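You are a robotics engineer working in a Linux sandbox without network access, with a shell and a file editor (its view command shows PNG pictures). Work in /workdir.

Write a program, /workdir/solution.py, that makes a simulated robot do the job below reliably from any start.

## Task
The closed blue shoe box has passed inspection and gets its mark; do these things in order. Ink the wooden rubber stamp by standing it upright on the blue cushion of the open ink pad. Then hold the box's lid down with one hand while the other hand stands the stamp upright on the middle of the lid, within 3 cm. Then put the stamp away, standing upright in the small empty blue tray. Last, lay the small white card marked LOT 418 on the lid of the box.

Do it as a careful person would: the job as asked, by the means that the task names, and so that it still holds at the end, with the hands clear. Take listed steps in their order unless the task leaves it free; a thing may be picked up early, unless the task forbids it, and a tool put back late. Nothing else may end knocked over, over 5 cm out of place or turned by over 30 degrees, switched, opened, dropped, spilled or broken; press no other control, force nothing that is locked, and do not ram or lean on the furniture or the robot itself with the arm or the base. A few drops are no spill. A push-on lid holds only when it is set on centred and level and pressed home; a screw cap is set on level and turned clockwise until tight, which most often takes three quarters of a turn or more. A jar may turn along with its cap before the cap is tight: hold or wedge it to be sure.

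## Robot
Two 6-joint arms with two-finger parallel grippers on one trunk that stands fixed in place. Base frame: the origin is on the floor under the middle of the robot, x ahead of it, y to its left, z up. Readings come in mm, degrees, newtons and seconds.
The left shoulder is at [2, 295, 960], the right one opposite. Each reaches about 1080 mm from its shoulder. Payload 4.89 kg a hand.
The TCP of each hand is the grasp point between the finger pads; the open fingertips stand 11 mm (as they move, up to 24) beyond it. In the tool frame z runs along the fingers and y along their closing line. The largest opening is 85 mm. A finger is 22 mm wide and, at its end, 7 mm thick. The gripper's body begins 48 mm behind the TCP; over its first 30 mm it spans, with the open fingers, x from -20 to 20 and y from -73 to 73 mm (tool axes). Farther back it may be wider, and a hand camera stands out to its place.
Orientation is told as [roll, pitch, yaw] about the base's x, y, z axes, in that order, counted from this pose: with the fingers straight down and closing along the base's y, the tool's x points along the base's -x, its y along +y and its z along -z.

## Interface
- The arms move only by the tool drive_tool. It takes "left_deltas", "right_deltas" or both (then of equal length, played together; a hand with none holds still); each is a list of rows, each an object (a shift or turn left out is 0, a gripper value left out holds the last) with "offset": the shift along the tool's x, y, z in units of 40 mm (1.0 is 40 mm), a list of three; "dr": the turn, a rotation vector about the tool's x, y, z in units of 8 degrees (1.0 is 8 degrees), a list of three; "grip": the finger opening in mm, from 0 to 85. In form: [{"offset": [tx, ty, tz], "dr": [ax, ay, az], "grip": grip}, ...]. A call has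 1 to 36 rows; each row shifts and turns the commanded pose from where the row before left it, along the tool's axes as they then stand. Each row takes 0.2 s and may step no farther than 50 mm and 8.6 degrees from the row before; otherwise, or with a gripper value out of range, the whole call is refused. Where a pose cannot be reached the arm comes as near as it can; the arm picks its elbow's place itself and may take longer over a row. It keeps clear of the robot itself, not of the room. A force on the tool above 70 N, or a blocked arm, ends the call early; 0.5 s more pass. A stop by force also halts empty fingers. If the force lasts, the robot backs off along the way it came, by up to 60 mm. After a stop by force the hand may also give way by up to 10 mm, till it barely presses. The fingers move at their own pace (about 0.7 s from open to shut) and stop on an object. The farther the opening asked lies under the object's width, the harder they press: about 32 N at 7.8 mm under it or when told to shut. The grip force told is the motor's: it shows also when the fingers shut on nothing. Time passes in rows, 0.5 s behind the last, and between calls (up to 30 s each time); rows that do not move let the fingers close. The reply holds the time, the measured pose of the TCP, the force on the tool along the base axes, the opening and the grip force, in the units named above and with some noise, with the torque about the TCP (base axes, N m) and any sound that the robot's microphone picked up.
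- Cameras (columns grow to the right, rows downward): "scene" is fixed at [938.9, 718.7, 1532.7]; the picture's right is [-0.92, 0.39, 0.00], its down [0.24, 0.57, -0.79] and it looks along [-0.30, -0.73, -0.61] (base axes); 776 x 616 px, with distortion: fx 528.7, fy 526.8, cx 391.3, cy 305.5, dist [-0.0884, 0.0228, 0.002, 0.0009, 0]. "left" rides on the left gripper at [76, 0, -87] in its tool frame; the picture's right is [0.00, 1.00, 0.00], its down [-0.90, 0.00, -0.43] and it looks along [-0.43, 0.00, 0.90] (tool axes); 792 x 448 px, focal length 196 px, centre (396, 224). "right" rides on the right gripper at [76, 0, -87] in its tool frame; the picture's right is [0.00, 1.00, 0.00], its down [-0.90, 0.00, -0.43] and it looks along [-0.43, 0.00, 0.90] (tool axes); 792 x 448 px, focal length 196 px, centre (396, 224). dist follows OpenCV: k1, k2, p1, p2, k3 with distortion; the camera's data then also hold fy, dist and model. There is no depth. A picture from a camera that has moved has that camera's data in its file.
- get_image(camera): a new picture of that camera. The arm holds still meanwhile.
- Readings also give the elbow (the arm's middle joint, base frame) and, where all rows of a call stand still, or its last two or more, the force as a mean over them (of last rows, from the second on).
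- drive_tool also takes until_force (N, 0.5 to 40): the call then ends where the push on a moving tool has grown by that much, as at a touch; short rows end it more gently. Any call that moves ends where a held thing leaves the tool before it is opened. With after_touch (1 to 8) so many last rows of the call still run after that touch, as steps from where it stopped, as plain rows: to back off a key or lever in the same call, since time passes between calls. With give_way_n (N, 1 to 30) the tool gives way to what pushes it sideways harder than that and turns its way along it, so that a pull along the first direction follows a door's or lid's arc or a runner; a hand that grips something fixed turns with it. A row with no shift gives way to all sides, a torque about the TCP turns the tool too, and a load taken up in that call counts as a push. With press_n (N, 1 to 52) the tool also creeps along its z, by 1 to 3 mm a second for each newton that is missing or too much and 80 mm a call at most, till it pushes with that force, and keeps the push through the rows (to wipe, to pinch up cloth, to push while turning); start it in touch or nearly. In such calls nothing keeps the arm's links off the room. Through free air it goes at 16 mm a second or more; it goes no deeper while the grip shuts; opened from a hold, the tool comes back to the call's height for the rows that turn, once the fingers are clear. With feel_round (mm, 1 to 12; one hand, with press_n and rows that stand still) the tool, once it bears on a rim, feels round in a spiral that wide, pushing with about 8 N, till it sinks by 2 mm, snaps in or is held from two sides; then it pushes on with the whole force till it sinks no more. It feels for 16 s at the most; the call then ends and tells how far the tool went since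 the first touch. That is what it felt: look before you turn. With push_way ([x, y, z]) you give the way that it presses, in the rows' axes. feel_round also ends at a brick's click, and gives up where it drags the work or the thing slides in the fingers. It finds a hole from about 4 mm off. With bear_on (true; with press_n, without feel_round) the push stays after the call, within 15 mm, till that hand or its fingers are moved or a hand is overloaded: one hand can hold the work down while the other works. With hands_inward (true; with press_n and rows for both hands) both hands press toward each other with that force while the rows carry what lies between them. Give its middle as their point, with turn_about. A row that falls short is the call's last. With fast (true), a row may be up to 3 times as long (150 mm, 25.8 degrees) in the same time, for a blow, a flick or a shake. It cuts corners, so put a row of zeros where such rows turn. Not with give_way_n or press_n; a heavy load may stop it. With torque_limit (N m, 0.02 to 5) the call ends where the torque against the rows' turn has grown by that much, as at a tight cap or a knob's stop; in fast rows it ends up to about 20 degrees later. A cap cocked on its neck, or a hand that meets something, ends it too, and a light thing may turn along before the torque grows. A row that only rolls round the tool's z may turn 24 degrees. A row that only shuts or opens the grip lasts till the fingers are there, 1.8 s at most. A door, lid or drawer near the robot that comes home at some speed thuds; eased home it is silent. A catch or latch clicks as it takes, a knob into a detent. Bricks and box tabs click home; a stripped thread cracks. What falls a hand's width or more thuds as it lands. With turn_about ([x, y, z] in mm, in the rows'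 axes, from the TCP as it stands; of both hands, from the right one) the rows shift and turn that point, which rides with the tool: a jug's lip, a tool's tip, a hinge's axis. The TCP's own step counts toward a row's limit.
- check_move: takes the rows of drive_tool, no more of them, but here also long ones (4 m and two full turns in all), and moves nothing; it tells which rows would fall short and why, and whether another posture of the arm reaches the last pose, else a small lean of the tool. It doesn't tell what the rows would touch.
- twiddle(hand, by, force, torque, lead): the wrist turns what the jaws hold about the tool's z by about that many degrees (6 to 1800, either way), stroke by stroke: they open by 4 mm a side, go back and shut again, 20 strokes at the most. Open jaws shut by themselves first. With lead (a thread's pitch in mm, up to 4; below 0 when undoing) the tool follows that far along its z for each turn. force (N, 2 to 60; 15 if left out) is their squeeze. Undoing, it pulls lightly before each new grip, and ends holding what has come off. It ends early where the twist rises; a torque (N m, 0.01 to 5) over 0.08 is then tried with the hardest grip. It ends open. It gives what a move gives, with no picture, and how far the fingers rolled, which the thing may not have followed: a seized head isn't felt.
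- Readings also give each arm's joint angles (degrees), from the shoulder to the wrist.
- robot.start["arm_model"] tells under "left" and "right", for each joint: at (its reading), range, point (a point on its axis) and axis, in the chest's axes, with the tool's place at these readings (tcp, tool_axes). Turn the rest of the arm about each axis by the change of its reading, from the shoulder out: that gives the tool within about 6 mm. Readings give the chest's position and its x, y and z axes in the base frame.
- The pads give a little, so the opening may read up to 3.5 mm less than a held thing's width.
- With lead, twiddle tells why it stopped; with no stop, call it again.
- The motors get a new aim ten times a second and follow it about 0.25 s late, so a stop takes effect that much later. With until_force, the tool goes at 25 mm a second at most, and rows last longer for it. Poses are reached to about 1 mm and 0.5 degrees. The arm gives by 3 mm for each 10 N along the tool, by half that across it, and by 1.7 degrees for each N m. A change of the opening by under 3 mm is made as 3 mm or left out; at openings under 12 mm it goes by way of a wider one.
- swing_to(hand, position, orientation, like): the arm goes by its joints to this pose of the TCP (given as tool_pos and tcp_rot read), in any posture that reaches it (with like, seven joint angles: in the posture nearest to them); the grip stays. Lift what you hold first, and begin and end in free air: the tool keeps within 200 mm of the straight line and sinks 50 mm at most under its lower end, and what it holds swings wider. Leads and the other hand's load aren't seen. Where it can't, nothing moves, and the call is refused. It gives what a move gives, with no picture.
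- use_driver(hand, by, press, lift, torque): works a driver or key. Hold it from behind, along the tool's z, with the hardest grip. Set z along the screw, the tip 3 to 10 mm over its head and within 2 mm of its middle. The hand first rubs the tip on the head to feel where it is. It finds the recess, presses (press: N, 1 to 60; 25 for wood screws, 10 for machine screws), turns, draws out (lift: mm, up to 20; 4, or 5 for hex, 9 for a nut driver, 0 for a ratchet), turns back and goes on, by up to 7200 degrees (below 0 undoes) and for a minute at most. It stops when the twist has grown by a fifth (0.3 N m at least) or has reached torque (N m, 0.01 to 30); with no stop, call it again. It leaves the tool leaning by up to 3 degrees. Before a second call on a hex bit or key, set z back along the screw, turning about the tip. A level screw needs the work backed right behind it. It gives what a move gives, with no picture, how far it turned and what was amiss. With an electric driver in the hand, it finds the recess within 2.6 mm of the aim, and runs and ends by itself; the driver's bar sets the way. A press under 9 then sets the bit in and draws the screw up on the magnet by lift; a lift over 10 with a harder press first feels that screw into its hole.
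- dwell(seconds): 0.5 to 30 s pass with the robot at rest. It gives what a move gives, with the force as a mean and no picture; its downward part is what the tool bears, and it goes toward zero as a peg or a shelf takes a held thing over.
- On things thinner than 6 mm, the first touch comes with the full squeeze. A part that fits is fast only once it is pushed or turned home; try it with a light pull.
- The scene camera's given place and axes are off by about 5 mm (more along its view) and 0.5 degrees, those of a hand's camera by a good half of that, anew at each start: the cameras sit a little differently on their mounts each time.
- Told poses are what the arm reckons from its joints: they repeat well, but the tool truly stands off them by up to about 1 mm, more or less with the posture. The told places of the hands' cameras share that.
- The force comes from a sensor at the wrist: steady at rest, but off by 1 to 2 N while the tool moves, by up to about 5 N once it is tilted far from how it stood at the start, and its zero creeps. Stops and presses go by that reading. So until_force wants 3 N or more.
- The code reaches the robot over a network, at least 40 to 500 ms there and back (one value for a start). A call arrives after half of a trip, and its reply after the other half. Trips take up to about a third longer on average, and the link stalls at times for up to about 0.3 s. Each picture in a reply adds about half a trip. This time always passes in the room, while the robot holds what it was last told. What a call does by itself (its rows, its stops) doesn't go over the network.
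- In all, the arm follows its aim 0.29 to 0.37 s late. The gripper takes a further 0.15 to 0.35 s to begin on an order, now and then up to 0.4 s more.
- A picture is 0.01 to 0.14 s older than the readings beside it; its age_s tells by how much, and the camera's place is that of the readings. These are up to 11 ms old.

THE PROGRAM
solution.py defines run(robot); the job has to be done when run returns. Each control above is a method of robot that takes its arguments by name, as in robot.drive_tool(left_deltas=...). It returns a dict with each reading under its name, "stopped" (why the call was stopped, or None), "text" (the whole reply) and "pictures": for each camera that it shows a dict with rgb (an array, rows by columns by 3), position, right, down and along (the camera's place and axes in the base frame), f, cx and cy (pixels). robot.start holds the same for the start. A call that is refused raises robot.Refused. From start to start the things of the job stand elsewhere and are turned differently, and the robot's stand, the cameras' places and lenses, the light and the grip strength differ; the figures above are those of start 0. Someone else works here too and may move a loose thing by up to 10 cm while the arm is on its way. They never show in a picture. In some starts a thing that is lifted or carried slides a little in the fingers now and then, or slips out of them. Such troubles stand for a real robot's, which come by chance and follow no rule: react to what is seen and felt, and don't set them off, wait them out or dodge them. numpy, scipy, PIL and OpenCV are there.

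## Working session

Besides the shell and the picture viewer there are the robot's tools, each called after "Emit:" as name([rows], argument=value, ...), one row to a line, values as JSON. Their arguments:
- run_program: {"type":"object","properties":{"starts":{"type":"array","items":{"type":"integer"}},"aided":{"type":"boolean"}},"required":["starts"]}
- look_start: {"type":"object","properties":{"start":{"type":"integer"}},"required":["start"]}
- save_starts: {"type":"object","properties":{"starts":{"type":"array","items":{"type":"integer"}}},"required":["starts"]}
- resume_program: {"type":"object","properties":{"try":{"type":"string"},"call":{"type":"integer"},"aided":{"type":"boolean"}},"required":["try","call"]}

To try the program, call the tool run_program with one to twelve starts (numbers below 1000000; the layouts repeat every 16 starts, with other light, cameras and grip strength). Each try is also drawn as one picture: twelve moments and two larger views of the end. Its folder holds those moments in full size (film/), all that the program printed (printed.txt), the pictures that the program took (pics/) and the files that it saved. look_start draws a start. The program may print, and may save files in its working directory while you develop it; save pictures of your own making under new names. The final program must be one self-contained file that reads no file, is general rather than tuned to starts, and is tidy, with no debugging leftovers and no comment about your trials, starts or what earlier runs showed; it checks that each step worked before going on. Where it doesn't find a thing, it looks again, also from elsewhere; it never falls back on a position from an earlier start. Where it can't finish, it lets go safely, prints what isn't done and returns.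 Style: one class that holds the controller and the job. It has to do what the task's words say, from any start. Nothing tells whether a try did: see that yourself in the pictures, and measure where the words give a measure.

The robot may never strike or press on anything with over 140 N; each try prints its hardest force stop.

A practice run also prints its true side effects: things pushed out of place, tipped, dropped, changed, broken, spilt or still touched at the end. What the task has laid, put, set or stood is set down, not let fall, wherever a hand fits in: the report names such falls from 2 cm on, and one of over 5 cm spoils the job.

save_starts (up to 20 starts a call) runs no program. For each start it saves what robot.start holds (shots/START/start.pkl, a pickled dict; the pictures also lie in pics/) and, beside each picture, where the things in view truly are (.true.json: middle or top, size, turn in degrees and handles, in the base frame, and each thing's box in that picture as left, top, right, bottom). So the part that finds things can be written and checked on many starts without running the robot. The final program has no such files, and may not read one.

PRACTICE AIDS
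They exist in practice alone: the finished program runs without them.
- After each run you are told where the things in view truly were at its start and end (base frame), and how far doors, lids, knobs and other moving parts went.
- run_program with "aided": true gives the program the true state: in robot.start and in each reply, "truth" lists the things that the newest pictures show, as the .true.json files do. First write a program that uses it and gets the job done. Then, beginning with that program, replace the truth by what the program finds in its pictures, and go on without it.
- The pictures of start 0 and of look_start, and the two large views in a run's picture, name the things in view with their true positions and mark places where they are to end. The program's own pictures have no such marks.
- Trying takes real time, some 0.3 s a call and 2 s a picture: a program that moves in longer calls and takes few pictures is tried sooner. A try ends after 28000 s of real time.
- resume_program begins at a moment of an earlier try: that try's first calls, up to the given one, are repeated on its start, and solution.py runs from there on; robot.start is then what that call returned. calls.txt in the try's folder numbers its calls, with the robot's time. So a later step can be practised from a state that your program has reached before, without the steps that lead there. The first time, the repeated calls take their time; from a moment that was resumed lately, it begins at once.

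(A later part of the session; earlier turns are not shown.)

```bash
cd /workdir; ls dev; wc -l dev/main.py; sed -n 1,420p dev/main.py
```

```text
__pycache__
base.py
blankeval.py
boxeval.py
build.sh
cardeval.py
cardv.py
cv.py
det.json
drop.py
e1.py
e2.py
e3.py
e4.py
e5.py
e6.py
ed.py
fuse.py
kin.py
lieview.py
log.sh
main.py
main_013.py
main_024.py
main_before_stamp.py
main_c3.py
main_new.py
main_pre_blank.py
main_pre_park.py
mont.py
moves.py
off.py
pv.py
py
replay.py
resume_card.py
rp.py
sh.sh
shape.py
sim.py
simlie.py
stampeval.py
stampv.py
stress.py
t1.py
t10.py
t11.py
t12.py
t13.py
t14.py
t2.py
t3.py
t4.py
t5.py
t6.py
t7.py
t8.py
t9.py
tail.py
trackeval.py
vis.py
1624 dev/main.py
"""Ink the stamp, stamp the shoe box, put the stamp away and lay the card on the lid.

Lengths are in mm, angles in degrees, forces in N. A pose is a 4 x 4 matrix in the base frame;
the pose of a thing is that of the middle of its underside.
"""
from itertools import chain, product
from types import SimpleNamespace

import cv2
import numpy as np
from scipy.ndimage import map_coordinates
from scipy.optimize import minimize
from scipy.spatial.distance import cdist
from scipy.spatial.transform import Rotation

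HANDS = ("left", "right")
OTHER = {"left": "right", "right": "left"}
SIDE = {"left": 1.0, "right": -1.0}
UP = np.array([0.0, 0.0, 1.0])
FINGERS_DOWN = np.diag([-1.0, 1.0, -1.0])
CAMERA = np.array([76.0, 0.0, -87.0])       # a hand camera's place in its tool frame
FREE_RAY = np.array([-0.22, 0.0, 0.975])    # its line of sight just past the fingertips
TIP = 24.0                                  # shut fingertips beyond the TCP

COUNTER = 860.0
WORK_CENTRE = np.array([700.0, 0.0])        # where both arms work with ease
WORK_DEPTH = 430.0                          # on the right, cleaning things stand behind it
BOX = (309.0, 219.0, 130.0)
TRAY = (128.0, 198.0, 30.0)
CUSHION = (100.0, 62.0, 14.0)
PAD_LID = (110.0, 72.0, 10.0)               # lies open along a long side of the cushion
CARD = (105.0, 74.0, 1.0)
PLATE = (226.0, 332.0, 52.0)                # the green top of the needle detector
BLOCK = (62.0, 31.0, 17.0)                  # the foot of the stamp
KNOB = np.array([0.0, 0.0, 62.0])
KNOB_RADIUS = 15.5
STANDING_HEIGHT = {"pad": CUSHION[2], "box": BOX[2], "tray": 3.0, "counter": 0.0}

MARGIN = 14.0                               # kept between a travelling arm and the things
ARM_GAP = 20.0                              # kept between the two arms on top of that
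KNOB_OPENING = 62.0
NARROW_OPENING = 46.0                       # for the knob of a stamp that has fallen over
FINGER_LAG = 3.0                            # by which a dragging fingertip trails its aim
GOOD_MATCH = 0.78                           # overlap of a silhouette with its colour in a picture
FAIR_MATCH = 0.7                            # the same, for a thing that is expected there
CARD_MATCH = 0.57                           # correlation of the card's face with a picture
BLANK_HANDICAP = 0.22                       # by which the card's blank back has to match better
CARD_SLANT = (30, 58)                       # lines of sight to the card, from the vertical
MARGINAL = 1000.0                           # cost of a pose that leaves no room for corrections
TRIES = 12


def frame(place=(0.0, 0.0, 0.0), axes=np.eye(3)):
    pose = np.eye(4)
    pose[:3, :3], pose[:3, 3] = axes, place
    return pose


def turned(axis, degrees, place=(0.0, 0.0, 0.0)):
    return frame(place, Rotation.from_euler(axis, degrees, degrees=True).as_matrix())


def aimed(heading, lean, roll):
    """Tool leaning from straight down toward a heading; roll 0 has the camera underneath."""
    return turned("ZYZ", [heading, 180.0 - lean, roll])


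def moved(pose, shift):
    return frame(shift) @ pose


def apply(pose, points):
    return np.asarray(points) @ pose[:3, :3].T + pose[:3, 3]


def local(pose, points):
    return (np.asarray(points) - pose[:3, 3]) @ pose[:3, :3]


def apart(one, two):
    """Distance and angle between two poses."""
    cosine = (np.trace(one[:3, :3].T @ two[:3, :3]) - 1.0) / 2.0
    return np.linalg.norm(one[:3, 3] - two[:3, 3]), np.degrees(np.arccos(np.clip(cosine, -1, 1)))


def between(one, two, share):
    turn = Rotation.from_matrix(one[:3, :3].T @ two[:3, :3]).as_rotvec()
    return frame(one[:3, 3] + share * (two[:3, 3] - one[:3, 3]),
                 one[:3, :3] @ Rotation.from_rotvec(share * turn).as_matrix())


def level(way):
    """The level unit vector along a direction."""
    return np.append(way[:2], 0.0) / np.hypot(*way[:2])


def yaw_of(pose):
    return np.degrees(np.arctan2(pose[1, 0], pose[0, 0]))


def upright(pose):
    return pose[2, 2] > np.cos(np.radians(10))


def outline(size, height, per_side=6):
    """Points round a level rectangle, side by side."""
    corners = np.array([[1, 1], [-1, 1], [-1, -1], [1, -1], [1, 1]]) * size[:2] / 2.0
    flat = np.vstack([np.linspace(a, b, per_side, endpoint=False)
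                      for a, b in zip(corners, corners[1:])])
    return np.column_stack([flat, np.full(len(flat), height)])


def lattice(half, step):
    """A square of level points, as the rows and columns of a picture."""
    ticks = step * np.arange(-int(half / step), int(half / step) + 1)
    return np.stack([*np.meshgrid(ticks, ticks), np.zeros((len(ticks),) * 2)], axis=-1)


def ring(radius, height):
    angles = np.linspace(0.0, 2.0 * np.pi, 12, endpoint=False)
    return np.column_stack([radius * np.cos(angles), radius * np.sin(angles), np.full(12, height)])


# What is looked for: its colour, and its shape as convex clouds of points.
LOOKS = {
    "box": ("blue", [np.vstack([outline((301, 211), 0), outline(BOX, 94), outline(BOX, BOX[2])])]),
    "tray": ("blue", [np.vstack([outline(TRAY, 0), outline(TRAY, TRAY[2])])]),
    "pad": ("blue", [outline(CUSHION, CUSHION[2])]),
    "detector": ("green", [outline(PLATE, PLATE[2])]),
    "stamp": ("wood", [
        outline((58, 28), BLOCK[2], 2),
        np.vstack([ring(7, BLOCK[2]), ring(6.5, 38)]),
        np.vstack([ring(6.5, 37)] + [ring(15 * np.cos(a), 61.5 + 15 * np.sin(a))
                                     for a in np.radians([-25, 0, 25, 50, 75])])]),
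}
# Zones of a silhouette: of any colour, of the thing's colour or that of ink, of the thing's colour.
OPEN, INKY, PLAIN = 1, 2, 3
STAMP_FOOT = np.vstack([outline((57, 27), 1, 2), outline((60, 30), BLOCK[2] - 1, 2)])
STAMP_LABEL = np.array([(x, 15.5, z) for x, z in product((-29, 29), (3, 16))])
# The ways in which the stamp can rest on a level top: upright, on a side, on an end.
STAMP_RESTS = (frame(), turned("x", 90, (0, 39, 15.5)), turned("y", 108, (-39, 0, 35)))
STAMP_LEANING = turned("x", 56, (0, 32, 13))    # with its knob on the rim of the tray
STAMP_BALLS = np.array([(x, 0, 12, 15) for x in (-20, 0, 20)] + [(0, 0, 36, 9), (*KNOB, KNOB_RADIUS)])
# The card's face, painted in this order: middle, size and log brightness of paper, words and frame.
CARD_PRINT = (((0, 0), CARD[:2], 0.0), ((-15.5, 27.9), (59, 7), -0.3), ((30.8, 27.9), (28, 7), -0.3),
              ((-31.4, 15.8), (30.5, 6), -0.14), ((4.7, 15.8), (28.5, 6), -0.14),
              ((0, -12.6), (93, 38.4), -0.15), ((0, -12.6), (91, 36.4), 0.0))
CARD_BALLS = np.column_stack([outline(CARD, 0.5, 3), np.full(12, 0.5)])


class StampJob:
    """Controller of both arms, and the job that they do."""

    def __init__(self, robot):
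        self.robot = robot
        self.readings = dict(robot.start)
        self.things = {}                        # name: pose, for all that has been found
        self.evidence = {}                      # name: weight of the sightings behind that pose
        self.counter = None                     # on the counter's front edge, x pointing inward
        self.pad_lid = np.zeros(3)              # evidence of the way from the cushion to its dark lid
        self.load = dict.fromkeys(HANDS)        # name and pose in the tool frame of what is held
        self.failed_grips = []                  # tool poses from which the knob could not be taken
        self.card_sides = [frame()]             # how it may lie: once lifted, it may fall face down
        self.holder = None                      # the hand that is pressing on the lid
        self.free_force = np.zeros(3)           # what that hand felt before it pressed
        self.read_arm_model()

    # ------------------------------------------------------------------ the job

    def run(self):
        steps = [("inking the stamp", lambda: self.stand_stamp("pad")),
                 ("stamping the lid", lambda: self.stand_stamp("box")),
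                 ("putting the stamp away", lambda: self.stand_stamp("tray")),
                 ("laying the card on the lid", self.lay_card)]
        while steps and self.persist(*steps[0]):
            print("done:", steps.pop(0)[0])
        self.persist("emptying the hands", self.free_up, tries=2)
        for hand in HANDS:
            self.persist(f"clearing the {hand} hand", lambda: self.clear_away(hand), tries=2)
        if steps:
            print("not done:", ", ".join(name for name, _ in steps))

    def persist(self, name, step, tries=TRIES):
        """Repeat a step until it goes through. Each step starts from what is seen and felt."""
        for _ in range(tries):
            try:
                step()
                return True
            except (RuntimeError, self.robot.Refused) as trouble:
                print(f"{name}: {trouble}")
        return False

    def clear_away(self, hand):
        """Park a hand; a load that found no better place is first lowered onto what is under it."""
        pose = self.pose(hand)
        if self.load[hand] and self.feel(hand, moved(pose, (COUNTER - pose[2, 3]) * UP)):
            self.let_go(hand, NARROW_OPENING)
        self.park(hand, self.flip(hand))

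    def free_up(self):
        """Let go of the lid, and set down whatever an unfinished move has left in a hand."""
        self.release_lid()
        for hand in HANDS:
            if self.holds(hand, "stamp"):
                self.spot_card()
                self.carry_stamp(hand, "counter")
            elif self.holds(hand, "card"):
                self.put_card_down(hand, "counter")

    # ------------------------------------------------------------------ the stamp

    def stand_stamp(self, station):
        """Stand the stamp on a station, by way of another one where one grip won't reach."""
        self.free_up()
        for _ in range(5):
            self.survey("box", "tray", "pad", "stamp")
            plan = self.plan_transfer(station)
            if plan is None:
                self.nudge_stamp()
                self.look_closer()
                continue
            self.park(OTHER[plan.hand])
            self.failed_grips.append(plan.grip)
            self.pick_stamp(plan.hand, plan.grip)
            self.failed_grips.clear()
            self.carry_stamp(plan.hand, plan.target)
            if plan.target == station:
                return
        raise RuntimeError("the stamp does not get within reach of its place")

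    def plan_transfer(self, station):
        """Choose the hand, its grip and the station to go to next; a fallen stamp is stood up first."""
        stamp, here = self.things["stamp"], self.station_of_stamp()
        for target in (station, "pad", "counter") if upright(stamp) else ("counter",):
            if target != station and target == here:
                continue
            if target == "counter":
                self.spot_card()
            plans = [self.best_grip(hand, target) for hand in HANDS]
            for plan in sorted(filter(None, plans), key=lambda plan: plan.cost):
                if target != "box" or self.plan_hold(plan.hand, [plan.placing]) is not None:
                    return plan
        return None

    def best_grip(self, hand, target):
        """The cheapest free grip from which the stamp can be stood on the target, if any."""
        stamp, places = self.things["stamp"], self.stamp_places(target)
        grips = np.array([self.knob_grip(aimed(*angles)) for angles
                          in product(range(-180, 180, 10), (0, *range(10, 60, 5)), (0, 180))])
        joints = self.solve(hand, grips, 1)
        leans, camera_rise = np.hypot(grips[:, 0, 2], grips[:, 1, 2]), grips[:, 2, :3] @ CAMERA
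        costs = (self.strain(joints) + self.strain(self.solve(hand, frame(25 * UP) @ grips, 1))
                 + 60.0 * np.abs(leans - 0.2) + 2.0 * np.maximum(0.0, 75.0 - camera_rise)
                 + 0.05 * np.abs(joints - self.joints(hand)).sum(axis=1))
        for failed in self.failed_grips:
            alike = np.abs(np.sum(grips[:, :3, 1:3] * failed[:3, 1:3], axis=1)).min(axis=1) > np.cos(np.radians(20))
            costs += 100.0 * (alike & (np.linalg.norm(grips[:, :3, 3] - failed[:3, 3], axis=1) < 20))
        best, limit = None, MARGINAL
        for index in self.cheapest(costs):
            grip, cost = grips[index], costs[index]
            if cost >= limit:
                break
            gap = self.grip_gap(hand, grip)
            if gap < 1:
                continue
            cost += 5.0 * max(0.0, 12.0 - gap)
            placing = self.best_placing(hand, np.linalg.inv(grip) @ stamp, joints[index], places, limit - cost)
            if placing:
                limit = cost + placing[0]
                best = SimpleNamespace(cost=limit, hand=hand, grip=grip, target=target, placing=placing[1])
        return best

    def grip_gap(self, hand, grip):
        """The least clearance of an arm that reaches in, shuts its fingers on the knob alone and rises."""
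        way = [grip @ frame(-back * UP) for back in (0, 35, 70)] + [self.raised(hand, grip, 90.0)]
        fingers = np.vstack([self.hand_balls(grip, opening)
                             for opening in np.linspace(2 * KNOB_RADIUS, self.knob_opening(), 4)])
        beside = self.ball_gap(fingers, self.placed(self.things["stamp"], STAMP_BALLS[:-1]))
        return min(self.gap(hand, way, self.knob_opening(), ("stamp", "hollow", "other arm")),
                   self.room_gap(fingers, ("stamp", "hollow", "counter")), beside - 1.0 if beside < 2 else np.inf)

    def knob_opening(self):
        return KNOB_OPENING if upright(self.things["stamp"]) else NARROW_OPENING

    def knob_grip(self, attitude):
        """Tool pose with the knob between the pads and the fingertips off the ground."""
        knob = apply(self.things["stamp"], KNOB)
        axis = attitude[:3, 2]
        lowest = knob[2] + 22.0 * axis[2] - 11.0 * abs(attitude[2, 0])
        short = max(0.0, self.ground(knob) + 4.0 - lowest)
        return moved(attitude, knob + short * axis / axis[2])

    def stamp_places(self, target):
        """Poses that the stamp may take on a target, and their costs.

        On the counter it may also be laid, knob toward the robot, to be taken anew. lift leads to
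        the pose to come down from; spare is the room wanted round the hand; shared weighs the room
        left for the other hand.
        """
        if target == "counter":
            spots = self.free_spots(50.0)
        else:
            slack = {"pad": (0,), "box": (0, 8, 14), "tray": (0, 15)}[target]
            spots = [(moved(self.things[target], (-off * np.cos(a), -off * np.sin(a), 0)), 2.0 * off)
                     for off in slack for a in np.radians((-40, 0, 40) if off else (0,))]
        if target == "pad":
            turns = [(turned("z", half + skew), 3.0 * abs(skew)) for skew in (0, -4, 4, -8, 8) for half in (0, 180)]
        else:
            turns = [(turned("z", yaw), 0.0) for yaw in range(0, 360, 8)]
        if target == "counter":
            lying = [turned("z", yaw) @ rest @ turned("z", half)
                     for yaw, rest, half in product(range(0, 360, 15), STAMP_RESTS[1:], (0, 180))]
            turns += [(turn, 500.0 + 100.0 * turn[0, 2]) for turn in lying]
        poses, costs = (np.array(column) for column in zip(*turns))
        return SimpleNamespace(
            poses=np.concatenate([moved(spot, STANDING_HEIGHT[target] * UP) @ poses for spot, _ in spots]),
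            costs=np.concatenate([cost + costs for _, cost in spots]),
            lift=frame(self.lift_off(spots[0][0]) * UP),
            spare=2.0 if target == "counter" else 10.0,
            shared=60.0 if target == "box" else 0.0)

    def lift_off(self, pose):
        """The rise that takes the stamp clear of its ground there, at the tray also of the rim."""
        return TRAY[2] + 14.0 if self.is_over("tray", TRAY, pose[:3, 3], 20.0) else 24.0

    def best_placing(self, hand, in_hand, joints_before, places, limit=np.inf):
        """The cheapest free tool pose that stands the held stamp on one of the places, and its cost."""
        tools = places.poses @ np.linalg.inv(in_hand)
        joints = self.solve(hand, places.lift @ tools, 1)
        roll = np.abs(joints[:, 5] - joints_before[5])
        costs = (places.costs + self.strain(joints) + self.strain(self.solve(hand, tools, 1))
                 + 0.1 * roll + MARGINAL * (roll > 185) + places.shared * (1.0 + SIDE[hand] * tools[:, 1, 2]))
        best = None
        for index in self.thinned(self.cheapest(np.where(tools[:, 2, 2] < -0.15, costs, np.inf))):
            tool, cost = tools[index], costs[index]
            if cost >= limit:
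                break
            gap = self.gap(hand, [tool, places.lift @ tool, tool @ frame(-70 * UP)], KNOB_OPENING,
                           ("stamp", "other arm"))
            cost += np.inf if gap < 2 else MARGINAL if gap < places.spare else 2.0 * max(0.0, 25.0 - gap)
            if cost < limit:
                best, limit = (cost, tool), cost
        return best

    def pick_stamp(self, hand, grip):
        """Close in on the knob by sight, grip it and lift the stamp."""
        self.travel(hand, grip @ frame(-70 * UP), self.knob_opening())
        self.confirm_stamp(hand, 25.0)
        grip = self.knob_grip(frame(axes=grip[:3, :3]))
        if self.grip_gap(hand, grip) < -3:
            raise RuntimeError("no room for the fingers at the knob")
        self.glide(hand, grip @ frame(-40 * UP))
        try:
            if upright(self.things["stamp"]):
                self.glide(hand, grip, step=12)
            elif self.feel(hand, grip) and apart(self.pose(hand), grip)[0] > 10:
                raise RuntimeError("the fingers met something on their way to the knob")
            self.confirm_stamp(hand, 7.0)
            self.set_fingers(hand, 0)
            stamp = self.things.pop("stamp")
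            if abs(self.opening(hand) - 2 * KNOB_RADIUS) > 6:
                raise RuntimeError("the fingers did not close on the knob")
        except RuntimeError:
            self.let_go(hand, NARROW_OPENING)
            raise
        centring = local(self.pose(hand), apply(stamp, KNOB))[1]
        self.load[hand] = "stamp", frame((0, -centring, 0)) @ np.linalg.inv(self.pose(hand)) @ stamp
        self.glide(hand, self.raised(hand, self.pose(hand), self.lift_off(grip)), step=10)

    def carry_stamp(self, hand, target):
        """Stand the held stamp on the target, press it, let it go and see that it stands."""
        for _ in range(4):
            tool = self.lower_stamp(hand, target)
            if tool is not None:
                break
        else:
            raise RuntimeError(f"the {target} does not stay where it was seen")
        if target in ("pad", "box"):
            self.press(hand, 6.0, [self.pose(hand)] * 5)
        self.things["stamp"] = tool @ self.load[hand][1]
        self.let_go(hand, KNOB_OPENING)
        self.see_stamp(hand)
        self.survey("box", "tray", "pad", "stamp")
        if self.station_of_stamp() != target and target != "counter":
            raise RuntimeError(f"the stamp is not standing on the {target}")
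        if target == "box" and not self.lid_is_held():
            raise RuntimeError("the lid was not held down")

    def lower_stamp(self, hand, target):
        """Bring the held stamp down on the target; the tool's pose, or None if the target has moved."""
        self.release_lid()
        self.survey("box", "tray", "pad")
        station, places = self.things.get(target), self.stamp_places(target)
        placing = self.best_placing(hand, self.load[hand][1], self.joints(hand), places)
        if placing is None:
            raise RuntimeError(f"the {target} is out of reach in this grip")
        tool, hover = placing[1], places.lift @ placing[1]
        self.make_way(OTHER[hand], self.sweep(hand, [tool, hover], KNOB_OPENING))
        aside = moved(hover, 30.0 * UP - 70.0 * level(tool[:3, 0]))
        peek = target == "pad" and self.gap(hand, [aside], self.opening(hand)) > MARGIN
        self.travel(hand, aside if peek else hover)
        if not self.unmoved(hand, target, station, 15.0):
            return None
        if target == "box" and not (self.hold_lid(hand, [tool]) and self.unmoved(hand, target, station, 20.0)):
            return None
        if target != "counter":
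            tool = moved(tool, self.things[target][:3, 3] - station[:3, 3])
            station, hover = self.things[target], places.lift @ tool
        self.travel(hand, hover)
        self.touch_down(hand, tool, 16.0, 36.0)
        if self.unmoved(hand, target, station, 8.0):
            return tool
        self.glide(hand, hover, step=10)
        return None

    def let_go(self, hand, opening):
        """Open the fingers and back out along them."""
        self.load[hand] = None
        self.set_fingers(hand, max(opening, self.opening(hand)))
        self.glide(hand, self.pose(hand) @ frame(-70 * UP), step=15)
```

```bash
cd /workdir; sed -n 420,860p dev/main.py
```

```text
        self.glide(hand, self.pose(hand) @ frame(-70 * UP), step=15)

    def nudge_stamp(self):
        """Push a stamp that no grip reaches toward the open, with the shut fingertips."""
        hand, tool, shift = self.plan_nudge()
        self.park(OTHER[hand])
        self.travel(hand, moved(tool, 70 * UP), 0.0)
        if not self.unmoved(hand, "stamp", self.things["stamp"], 10.0):
            raise RuntimeError("the stamp is not where it was seen")
        self.feel(hand, tool)
        self.feel(hand, moved(self.pose(hand), shift))
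        self.glide(hand, moved(self.pose(hand), -8.0 * level(shift)))
        self.glide(hand, self.raised(hand, self.pose(hand), 70.0), step=12)

    def plan_nudge(self):
        """Hand, tool pose low beside the stamp, and the shift that pushes it."""
        body = self.placed(self.things["stamp"], STAMP_BALLS)
        costs, pushes = self.stamp_pushes(body)
        for index in self.thinned(self.cheapest(costs)):
            spot, shift = pushes[index]
            for hand in self.free_hands(spot):
                tools, strains = self.fingertip_poses(hand, [spot], range(0, 60, 10))
                for tool in tools[self.cheapest(strains)]:
                    path = [moved(tool, step) for step in (70 * UP, 35 * UP, *np.linspace(0 * UP, shift, 6))]
                    if self.ball_gap(self.hand_balls(tool, 0.0), body) > 2 and (
                            self.gap(hand, path, 0.0, ("stamp", "hollow", "other arm")) > 2):
                        return hand, tool, shift
        self.look_closer()
        raise RuntimeError("the stamp is out of reach")

    def stamp_pushes(self, body):
        """Costs, and starts and shifts, of pushes that move only the stamp.

        The cheap ones bring its knob nearer or give it room.
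        """
        ground, passable = self.ground(body[-2, :3]), ("counter", "stamp", "hollow")
        spots = [spot for spot in lattice(72.0, 8.0).reshape(-1, 3) + (*body[-2, :2], ground + 7.0)
                 if 9 < self.ball_gap(np.array([[*spot, 0.0]]), body) < 30]
        costs, pushes = [], []
        for heading in range(0, 360, 20):
            way = turned("z", heading)[:3, 0]
            after, ahead = self.placed(frame(25.0 * way), body), body[-2, :3] + 55.0 * way
            if self.ground(ahead) != ground or local(self.counter, ahead)[0] < 40 or (
                    self.room_gap(after, passable) < min(0.0, self.room_gap(body, passable)) - 1.0):
                continue
            cost = np.linalg.norm(after[-1, :2] - WORK_CENTRE) - 2.0 * min(40.0, self.room_gap(after[-1:], passable))
            for spot in spots:
                track = np.linspace((*spot, 6.0), (*spot + 42.0 * way, 6.0), 12)
                if self.ball_gap(track[:8], body) < -5 and self.room_gap(track, passable) > 2:
                    costs.append(cost + np.linalg.norm(track[7, :2] - body[-1, :2]))
                    pushes.append((spot, 42.0 * way))
        return np.array(costs), pushes

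    def station_of_stamp(self):
        """The station on which the stamp stands properly, if any."""
        stamp = self.things["stamp"]
        if not upright(stamp):
            return None
        foot = apply(stamp, outline(BLOCK, 0, 1))
        for name, size, slack in (("pad", CUSHION, 1.5), ("tray", TRAY, 0.0)):
            if self.is_over(name, size, foot, slack):
                return name
        return "box" if np.hypot(*local(self.things["box"], stamp[:3, 3])[:2]) < 24 else None

    # ------------------------------------------------------------------ holding the lid

    def plan_hold(self, worker, work):
        """A pose for the other hand's shut fingers on the lid, well clear of an arm at its work poses."""
        hand = OTHER[worker]
        keep_off = np.vstack([self.sweep(worker, [pose, moved(pose, 25 * UP), pose @ frame(-70 * UP)], KNOB_OPENING)
                              for pose in work])
        spots = apply(self.things["box"], outline(np.subtract(BOX, 56), BOX[2], 4))
        tools, costs = self.fingertip_poses(hand, spots, range(0, 70, 10))
        best, limit, ample = None, MARGINAL, 100.0
        for index in self.cheapest(costs):
            tool, cost = tools[index], costs[index]
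            if cost >= limit:
                break
            room = self.ball_gap(self.sweep(hand, [tool, moved(tool, 50 * UP)], 0.0), keep_off)
            cost += max(0.0, ample - room)
            if room > ARM_GAP + MARGIN and cost < limit and self.gap(
                    hand, [moved(tool, 15 * UP), moved(tool, 50 * UP)], 0.0, ("other arm",)) > 8:
                best, limit = tool, cost
        return best

    def hold_lid(self, worker, work):
        """Press on the lid with the other hand; False if the box has moved."""
        hand, tool = OTHER[worker], self.plan_hold(worker, work)
        if tool is None:
            raise RuntimeError("no place for the hand on the lid")
        self.travel(hand, moved(tool, 50 * UP), 0.0)
        if not self.unmoved(hand, "box", self.things["box"], 18.0):
            self.park(hand)
            return False
        self.touch_down(hand, tool, 8.0, 8.0)
        self.free_force = self.force(hand)
        self.holder = hand
        self.press(hand, 8.0, [self.pose(hand)] * 6, bear_on=True)
        if not self.lid_is_held():
            raise RuntimeError("the hand does not bear on the lid")
        return True

    def lid_is_held(self):
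        if self.holder is None:
            return False
        self.note(self.robot.dwell(seconds=0.6))
        return self.force(self.holder)[2] - self.free_force[2] > 3.0

    def release_lid(self):
        hand, self.holder = self.holder, None
        if hand:
            self.glide(hand, moved(self.pose(hand), 50 * UP), step=15)
            self.park(hand)

    def fingertip_poses(self, hand, spots, leans):
        """Tool poses with the shut fingertips on any of the spots, and their costs."""
        attitudes = [aimed(*angles) for angles in product(range(-180, 180, 15), leans, (0, 180))
                     if angles[1] or angles[2]]
        tools = np.array([moved(tool, spot - apply(tool, (-11 * np.sign(round(tool[2, 0], 3)), 0, TIP)))
                          for spot in spots for tool in attitudes])
        joints = self.solve(hand, frame(50 * UP) @ tools, 1)
        return tools, (self.strain(joints) + self.strain(self.solve(hand, tools, 1))
                       + 60.0 * np.hypot(tools[:, 0, 2], tools[:, 1, 2])
                       + 0.05 * np.abs(joints - self.joints(hand)).sum(axis=1))

    # ------------------------------------------------------------------ the card

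    def lay_card(self):
        """Slide the card over the counter's edge, take it by its faces and lay it on the lid."""
        self.free_up()
        for _ in range(6):
            self.survey("box", "tray", "pad")
            self.find_card()
            if self.card_is_on_lid():
                return
            pinch = self.plan_pinch(self.things["card"])
            if pinch is not None:
                self.pinch_card("right", pinch)
                self.put_card_down("right", "box")
            elif self.things["card"][2, 3] > COUNTER + 5:
                self.centre_card()
            else:
                self.slide_card()
        raise RuntimeError("the card is not on the lid yet")

    def card_is_on_lid(self):
        corners = apply(self.things["card"], outline(CARD, 0, 1))
        return corners[:, 2].min() > COUNTER + BOX[2] - 5 and self.is_over("box", BOX, corners)

    def overhang(self, card):
        """How far the card sticks out over the counter's edge, in line with its middle."""
        outward = np.abs(self.counter[:3, 0] @ card[:3, :2]) + 1e-6
        return np.min(np.divide(CARD[:2], 2) / outward) - local(self.counter, card[:3, 3])[0]

    def plan_pinch(self, card, like=None):
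        """A free pose of the level right hand with its pads above and below the overhang."""
        if card[2, 3] > COUNTER + 5 or self.overhang(card) < 18:
            return None
        along = local(self.counter, card[:3, 3])[1]
        tools = np.array([self.counter @ frame((-3 - 11 * abs(np.sin(np.radians(heading))), along, 1.5))
                          @ aimed(heading, 90, roll) @ frame(-TIP * UP)
                          for heading, roll in product(range(-10, 35, 5), (90, -90))])
        costs = (self.strain(self.solve("right", tools, -1)) + 60.0 * np.abs(tools[:, :3, 2] @ self.counter[:3, 1])
                 + 10.0 * (tools[:, 1, 0] < 0))
        if like is not None:
            costs += [10.0 * apart(like, tool)[1] for tool in tools]
        for index in self.cheapest(costs):
            tool = tools[index]
            way = [tool @ frame(-70 * UP), tool, moved(tool, 30 * UP), moved(tool, 90 * UP)]
            if self.gap("right", way, 30.0, ("counter", "other arm"), -1) > 10:
                return tool
        return None

    def plan_slide(self):
        """Hand, tool pose on the card, and the card's next stop in the counter's frame.

        A card on the counter goes toward the edge, one on the rim of the lid to its middle.
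        """
        card = self.things["card"]
        now = local(self.counter, card[:3, 3]) * (1, 1, 0)
        edge_depth = np.clip(self.overhang(card) + now[0] - 34.0, 13.0, 24.0)
        spot = card[:3, 3] + 7.0 * self.counter[:3, 0] + CARD[2] * UP
        poses = {}
        for hand in HANDS:
            tools, costs = self.fingertip_poses(hand, [spot], range(0, 45, 10))
            sights = tools[:, :3, :3] @ (TIP * UP - CAMERA)
            slants = np.degrees(np.arccos(-sights[:, 2] / np.linalg.norm(sights, axis=1)))
            poses[hand] = tools[self.cheapest(costs + 4.0 * np.maximum(0.0, np.abs(slants - 43.0) - 10.0))[:80]]
        ends = [np.array([edge_depth, now[1] + side, 0.0]) for side in sorted(range(-300, 301, 20), key=abs)]
        ends = [end for end in ends if self.plan_pinch(moved(card, self.counter[:3, :3] @ (end - now))) is not None]
        if card[2, 3] > COUNTER + 5:
            ends = [local(self.counter, self.things["box"][:3, 3])]
        ways = [[end] for end in ends] + [[np.array([now[0], end[1], 0.0]), end] for end in ends]
        rim = self.placed(moved(card, 5.0 * UP), np.column_stack([outline(CARD, 0.0), np.zeros(24)]))
        for (spare, room), way in product(((8.0, 10.0), (-3.0, 10.0), (-np.inf, 2.0)), ways):
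            stops = [self.counter[:3, :3] @ (stop - now) for stop in (now, *way)]
            shifts = np.vstack([np.linspace(a, b, 7)[1:] for a, b in zip(stops, stops[1:])])
            swept = np.vstack([self.placed(frame(shift), rim) for shift in shifts])
            if self.room_gap(swept, ("counter",)) < min(spare, self.room_gap(rim, ("counter",)) - 1.0):
                continue
            for rank, hand in product(range(80), HANDS):
                for tool in poses[hand][rank:rank + 1]:
                    path = [moved(tool, shift) for shift in (0 * UP, 50 * UP, *shifts[1::2], stops[-1] + 50 * UP)]
                    if self.gap(hand, path, 0.0, ("counter", "other arm")) > room:
                        return hand, tool, way[0]
        del self.things["card"]
        raise RuntimeError("no free way for the card to the counter's edge")

    def slide_card(self):
        """Draw the card along with the shut fingertips, stage by stage and by sight."""
        hand, tool, goal = self.plan_slide()
        way = [tool, moved(tool, apply(self.counter, goal) - self.things["card"][:3, 3]), moved(tool, 50 * UP)]
        keep_off = self.sweep(hand, way + [moved(way[1], 50 * UP)], 0.0)
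        self.make_way(OTHER[hand], keep_off)
        self.travel(hand, way[-1], 0.0)
        grasp = tool[:3, 3] - self.things["card"][:3, 3]
        self.touch_down(hand, tool, 6.0, 6.0)
        for _ in range(5):
            if not (self.watch_card(hand, keep_off) or self.see_card(hand)):
                break
            start, card = self.pose(hand), self.things["card"]
            shift = (apply(self.counter, goal) - card[:3, 3]) * (1, 1, 0)
            distance = np.linalg.norm(shift)
            if distance < 4.0 or np.linalg.norm(start[:3, 3] - card[:3, 3] - grasp) > 20.0:
                break
            shift *= 1.0 if distance < 36.0 else 1.0 - 18.0 / distance
            end = moved(start, shift + FINGER_LAG * level(shift))
            self.press(hand, 5.0, [start] * 3 + self.straight(start, end, 9.0) + [end])
            self.things["card"] = moved(card, shift)
        self.glide(hand, moved(self.pose(hand), 50 * UP), step=15)

    def centre_card(self):
        """Draw a card that juts over the lid's rim to the middle, with the box held against following."""
        hand, tool, goal = self.plan_slide()
        shift = (apply(self.counter, goal) - self.things["card"][:3, 3]) * (1, 1, 0)
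        self.park(OTHER[hand])
        self.travel(hand, moved(tool, 50 * UP), 0.0)
        if self.hold_lid(hand, [tool, moved(tool, shift)]):
            self.touch_down(hand, tool, 6.0, 6.0)
            start = self.pose(hand)
            self.press(hand, 4.0, [start] * 3 + self.straight(start, moved(start, shift), 9.0))
            self.glide(hand, moved(self.pose(hand), 50 * UP), step=15)
            self.release_lid()

    def pinch_card(self, hand, tool):
        """Take the overhanging card by its faces while the other hand watches, and lift it."""
        watcher, inward = OTHER[hand], self.counter[:3, 0]
        lifts = [8.0 * UP, 14.0 * inward + 24.0 * UP, 35.0 * inward + 85.0 * UP]
        way = [tool @ frame(-70 * UP), tool, moved(tool, lifts[-1]), moved(tool, 200 * UP)]
        keep_off = self.sweep(hand, way, 30.0, -1)
        self.park(watcher)
        self.travel(hand, way[0], 30.0, flip=-1)
        if not self.watch_card(hand, keep_off):
            raise RuntimeError("the card is not seen at the edge")
        card, tool = self.things["card"], self.plan_pinch(self.things["card"], tool)
        if tool is None or apart(tool, way[1])[0] > 25 or apart(tool, way[1])[1] > 12:
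            raise RuntimeError("the card has moved")
        self.glide(hand, tool @ frame(-70 * UP))
        self.glide(hand, tool @ frame(-45 * UP))
        self.feel(hand, tool @ frame(8 * UP))
        tool = moved(self.pose(hand) @ frame(-3 * UP), (tool[2, 3] - self.pose(hand)[2, 3]) * UP)
        self.glide(hand, tool)
        if not self.watch_card(hand, keep_off) or apart(card, self.things["card"])[0] > 8:
            self.glide(hand, tool @ frame(-70 * UP))
            raise RuntimeError("the card is not between the fingers")
        self.set_fingers(hand, 0)
        self.load[hand] = "card", np.linalg.inv(self.pose(hand)) @ self.things.pop("card")
        self.card_sides = [frame(), turned("x", 180)]
        for lift in lifts:
            self.glide(hand, moved(tool, lift), step=12)
        if not self.sees_held_card(hand, watcher):
            for lift in (*lifts[1::-1], 0 * UP):
                self.glide(hand, moved(tool, lift), step=12)
            self.load[hand] = None
            self.set_fingers(hand, 30.0)
            self.glide(hand, tool @ frame(-70 * UP))
            raise RuntimeError("the card did not come along")

    def sees_held_card(self, hand, watcher):
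        """Look for the card in the fingers, and note how it sits there."""
        expected = self.pose(hand) @ self.load[hand][1]
        for _ in chain([watcher], self.viewpoints([watcher], expected[:3, 3], (20, 55))):
            view = self.snap(watcher)
            _, card = self.match_card(view, expected, 24.0, 0.7)
            if card is not None and abs(local(card, view.place)[2]) > 100:
                self.load[hand] = "card", np.linalg.inv(self.pose(hand)) @ card
                return True
        return False

    def put_card_down(self, hand, target):
        """Rest the card's far edge on the target, then lower its near edge and slip out."""
        in_hand = self.load[hand][1]
        if self.pose(OTHER[hand])[0, 3] > 450:
            self.park(OTHER[hand])
        for _ in range(3):
            self.survey("box")
            station = self.things.get(target)
            tool, slipped = self.plan_laying(hand, in_hand, target)
            self.travel(hand, moved(tool, 18 * UP), flip=-1)
            if self.unmoved(hand, target, station, 15.0):
                break
        else:
            raise RuntimeError(f"the {target} does not stay where it was seen")
        self.feel(hand, tool)
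        card = self.pose(hand) @ in_hand
        self.load[hand] = None
        self.set_fingers(hand, 12.0)
        path = self.straight(self.pose(hand), slipped, 5.0, 2.0)
        self.follow(hand, path, np.linspace(15.0, 36.0, len(path)))
        back = -level(slipped[:3, 2])
        self.glide(hand, moved(slipped, 45.0 * back), step=8)
        self.glide(hand, moved(slipped, 75.0 * back + 60.0 * UP), step=15)
        self.things["card"] = turned("z", yaw_of(card), (*card[:2, 3], COUNTER + STANDING_HEIGHT[target]))

    def plan_laying(self, hand, in_hand, target):
        """Tool poses with the card face up and its far edge on the target, and with the lower fingertip on it."""
        ground = COUNTER + STANDING_HEIGHT[target]
        spots = self.free_spots(80.0) if target == "counter" else [(self.things[target], 0.0)]
        roll = 90.0 * np.sign((aimed(0, 90, 90) @ in_hand)[2, 2])
        plans = []
        for (spot, cost), heading, dip in product(spots, range(-20, 65, 10), (26, 29, 32, 36)):
            attitude = aimed(heading, 90 - dip, roll)
            corners = apply(attitude @ in_hand, outline(CARD, 0, 1))
            tool = moved(attitude, np.append(spot[:2, 3] - corners[:, :2].mean(axis=0),
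                                             ground + 2.0 - corners[:, 2].min()))
            steep = aimed(heading, 45, roll)
            tip = apply(tool, TIP * UP) - 16.0 * aimed(heading, 90, roll)[:3, 2]
            tip[2] = ground + 4.0
            slipped = moved(steep, tip - apply(steep, (0, -25.0 * np.sign(steep[2, 1]), TIP - 2)))
            strain = self.strain(self.solve(hand, np.array([tool, slipped]), -1)).sum()
            plans.append((cost + strain + 3.0 * dip + 0.2 * abs(heading), tool, slipped))
        for index in self.cheapest(np.array([plan[0] for plan in plans])):
            _, tool, slipped = plans[index]
            if min(self.gap(hand, [tool], 12.0, ("other arm", "load"), -1),
                   self.gap(hand, [moved(slipped, 2 * UP)], 36.0, ("other arm", "load"), -1)) > 3:
                return tool, slipped
        raise RuntimeError(f"no way to lay the card on the {target}")

    # ------------------------------------------------------------------ finding things

    def survey(self, *names):
        """Make sure that these things are known, looking from further places until they are."""
        def missing():
            return [name for name in names if name not in self.things]

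        for camera in (*HANDS, "scene"):
            if self.counter is None:
                self.counter = self.find_edge(self.snap(camera))
        if self.counter is None:
            raise RuntimeError("the counter's edge is not seen")
        if not missing():
            return
        rounds = chain([[hand] for hand in HANDS if self.things], (
            self.viewpoints(self.free_hands(place), place, slant, 430.0, 1)
            for place, slant in self.search_places(missing())))
        for hands in rounds:
            for hand in hands:
                self.look(hand)
            if "stamp" in names and "stamp" in self.things and not upright(self.things["stamp"]):
                self.look_closer()
            if not missing():
                return
        raise RuntimeError("not found: " + ", ".join(missing()))

    def look_closer(self):
        """Find the stamp afresh, from above and close by."""
        place = apply(self.things["stamp"], KNOB / 2.0)
        hand = next(self.viewpoints(self.free_hands(place), place, (0, 35), 250.0), None)
        del self.things["stamp"]
        if hand:
            self.look(hand)

    def search_places(self, names):
        """Places to look at: the middle of the counter, hints of the scene camera, then all along."""
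        yield apply(self.counter, (200, 100, 0)), (0, 25)
        scene = self.snap("scene")
        for name in names:
            hint = None if name in self.things else self.search(scene, name)
            if hint is not None:
                yield hint[:3, 3], (0, 25)
        for slant, depth, along in product(((0, 25), (25, 45)), (150, 350), (-250, 300, 0, -500)):
            yield apply(self.counter, (depth, along, 0)), slant

    def free_hands(self, place):
        """The hands that may be moved for a look, the nearer one first."""
        hands = HANDS if place[1] > -100 else HANDS[::-1]
        return [hand for hand in hands if hand != self.holder and not self.load[hand]]

    def viewpoints(self, hands, place, slant, distance=330.0, count=4, keep_off=None):
        """Bring a hand camera to different places with a free view of a place; yields the hand."""
        attitudes = np.array([aimed(*angles) for angles
                              in product(range(-180, 180, 15), range(0, 70, 10), (0, 180))])
        rays = attitudes[:, :3, :3] @ FREE_RAY
        slants = np.degrees(np.arccos(-rays[:, 2]))
        tools = attitudes.copy()
        tools[:, :3, 3] = place - distance * rays - attitudes[:, :3, :3] @ CAMERA
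        for hand in hands:
            joints = self.solve(hand, tools, 1)
            costs = (self.strain(joints) + 0.1 * np.abs(joints - self.joints(hand)).sum(axis=1)
                     + 40.0 * np.abs(tools[:, :3, 1] @ self.counter[:3, 0])
                     + 0.5 * np.abs(slants - np.mean(slant)) + 20.0 * (tools[:, 2, 0] < 0) * (hand == "left"))
            costs[(slants < slant[0]) | (slants > slant[1])] = np.inf
            used = []
            for index in self.cheapest(costs):
                tool, ray = tools[index], rays[index]
                if len(used) == count:
                    break
                if any(ray @ earlier > np.cos(np.radians(22)) for earlier in used):
                    continue
                sight = np.column_stack([place - np.linspace(70, distance, 8)[:, None] * ray, np.full(8, 15.0)])
                if self.gap(hand, [tool], 85.0) < 25 or min(
                        self.room_gap(sight, ("counter",)),
                        self.ball_gap(sight, self.current_balls(OTHER[hand]))) < 0:
                    continue
                if keep_off is not None and self.ball_gap(
                        self.balls(hand, tool, joints[index], 85.0), keep_off) < ARM_GAP + 25:
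                    continue
                used.append(ray)
                if self.flip(hand) < 0:
                    self.park(hand)
                path = self.route(hand, tool, 1)
                if path is not None:
                    self.follow(hand, path)
                    yield hand

    def look(self, hand):
        """Take a picture and bring all that it shows up to date; returns the names of those."""
        view = self.snap(hand)
        held = [load[0] for load in self.load.values() if load]
        return [name for name in LOOKS if name not in held and self.track(view, name)]

    def track(self, view, name):
        """Find a thing where it was, else near by, else anywhere; forget it if its place is empty."""
        known = self.things.get(name)
        if known is None:
            pose = self.search(view, name)
        elif name == "detector" or np.linalg.norm(known[:3, 3] - view.place) > 650:
            return False
        else:
            fit = self.fit(view, name, known, pull=1.0)
            pose = fit.pose if fit.seen > 0.25 and fit.match > GOOD_MATCH else self.search(view, name, known)
```

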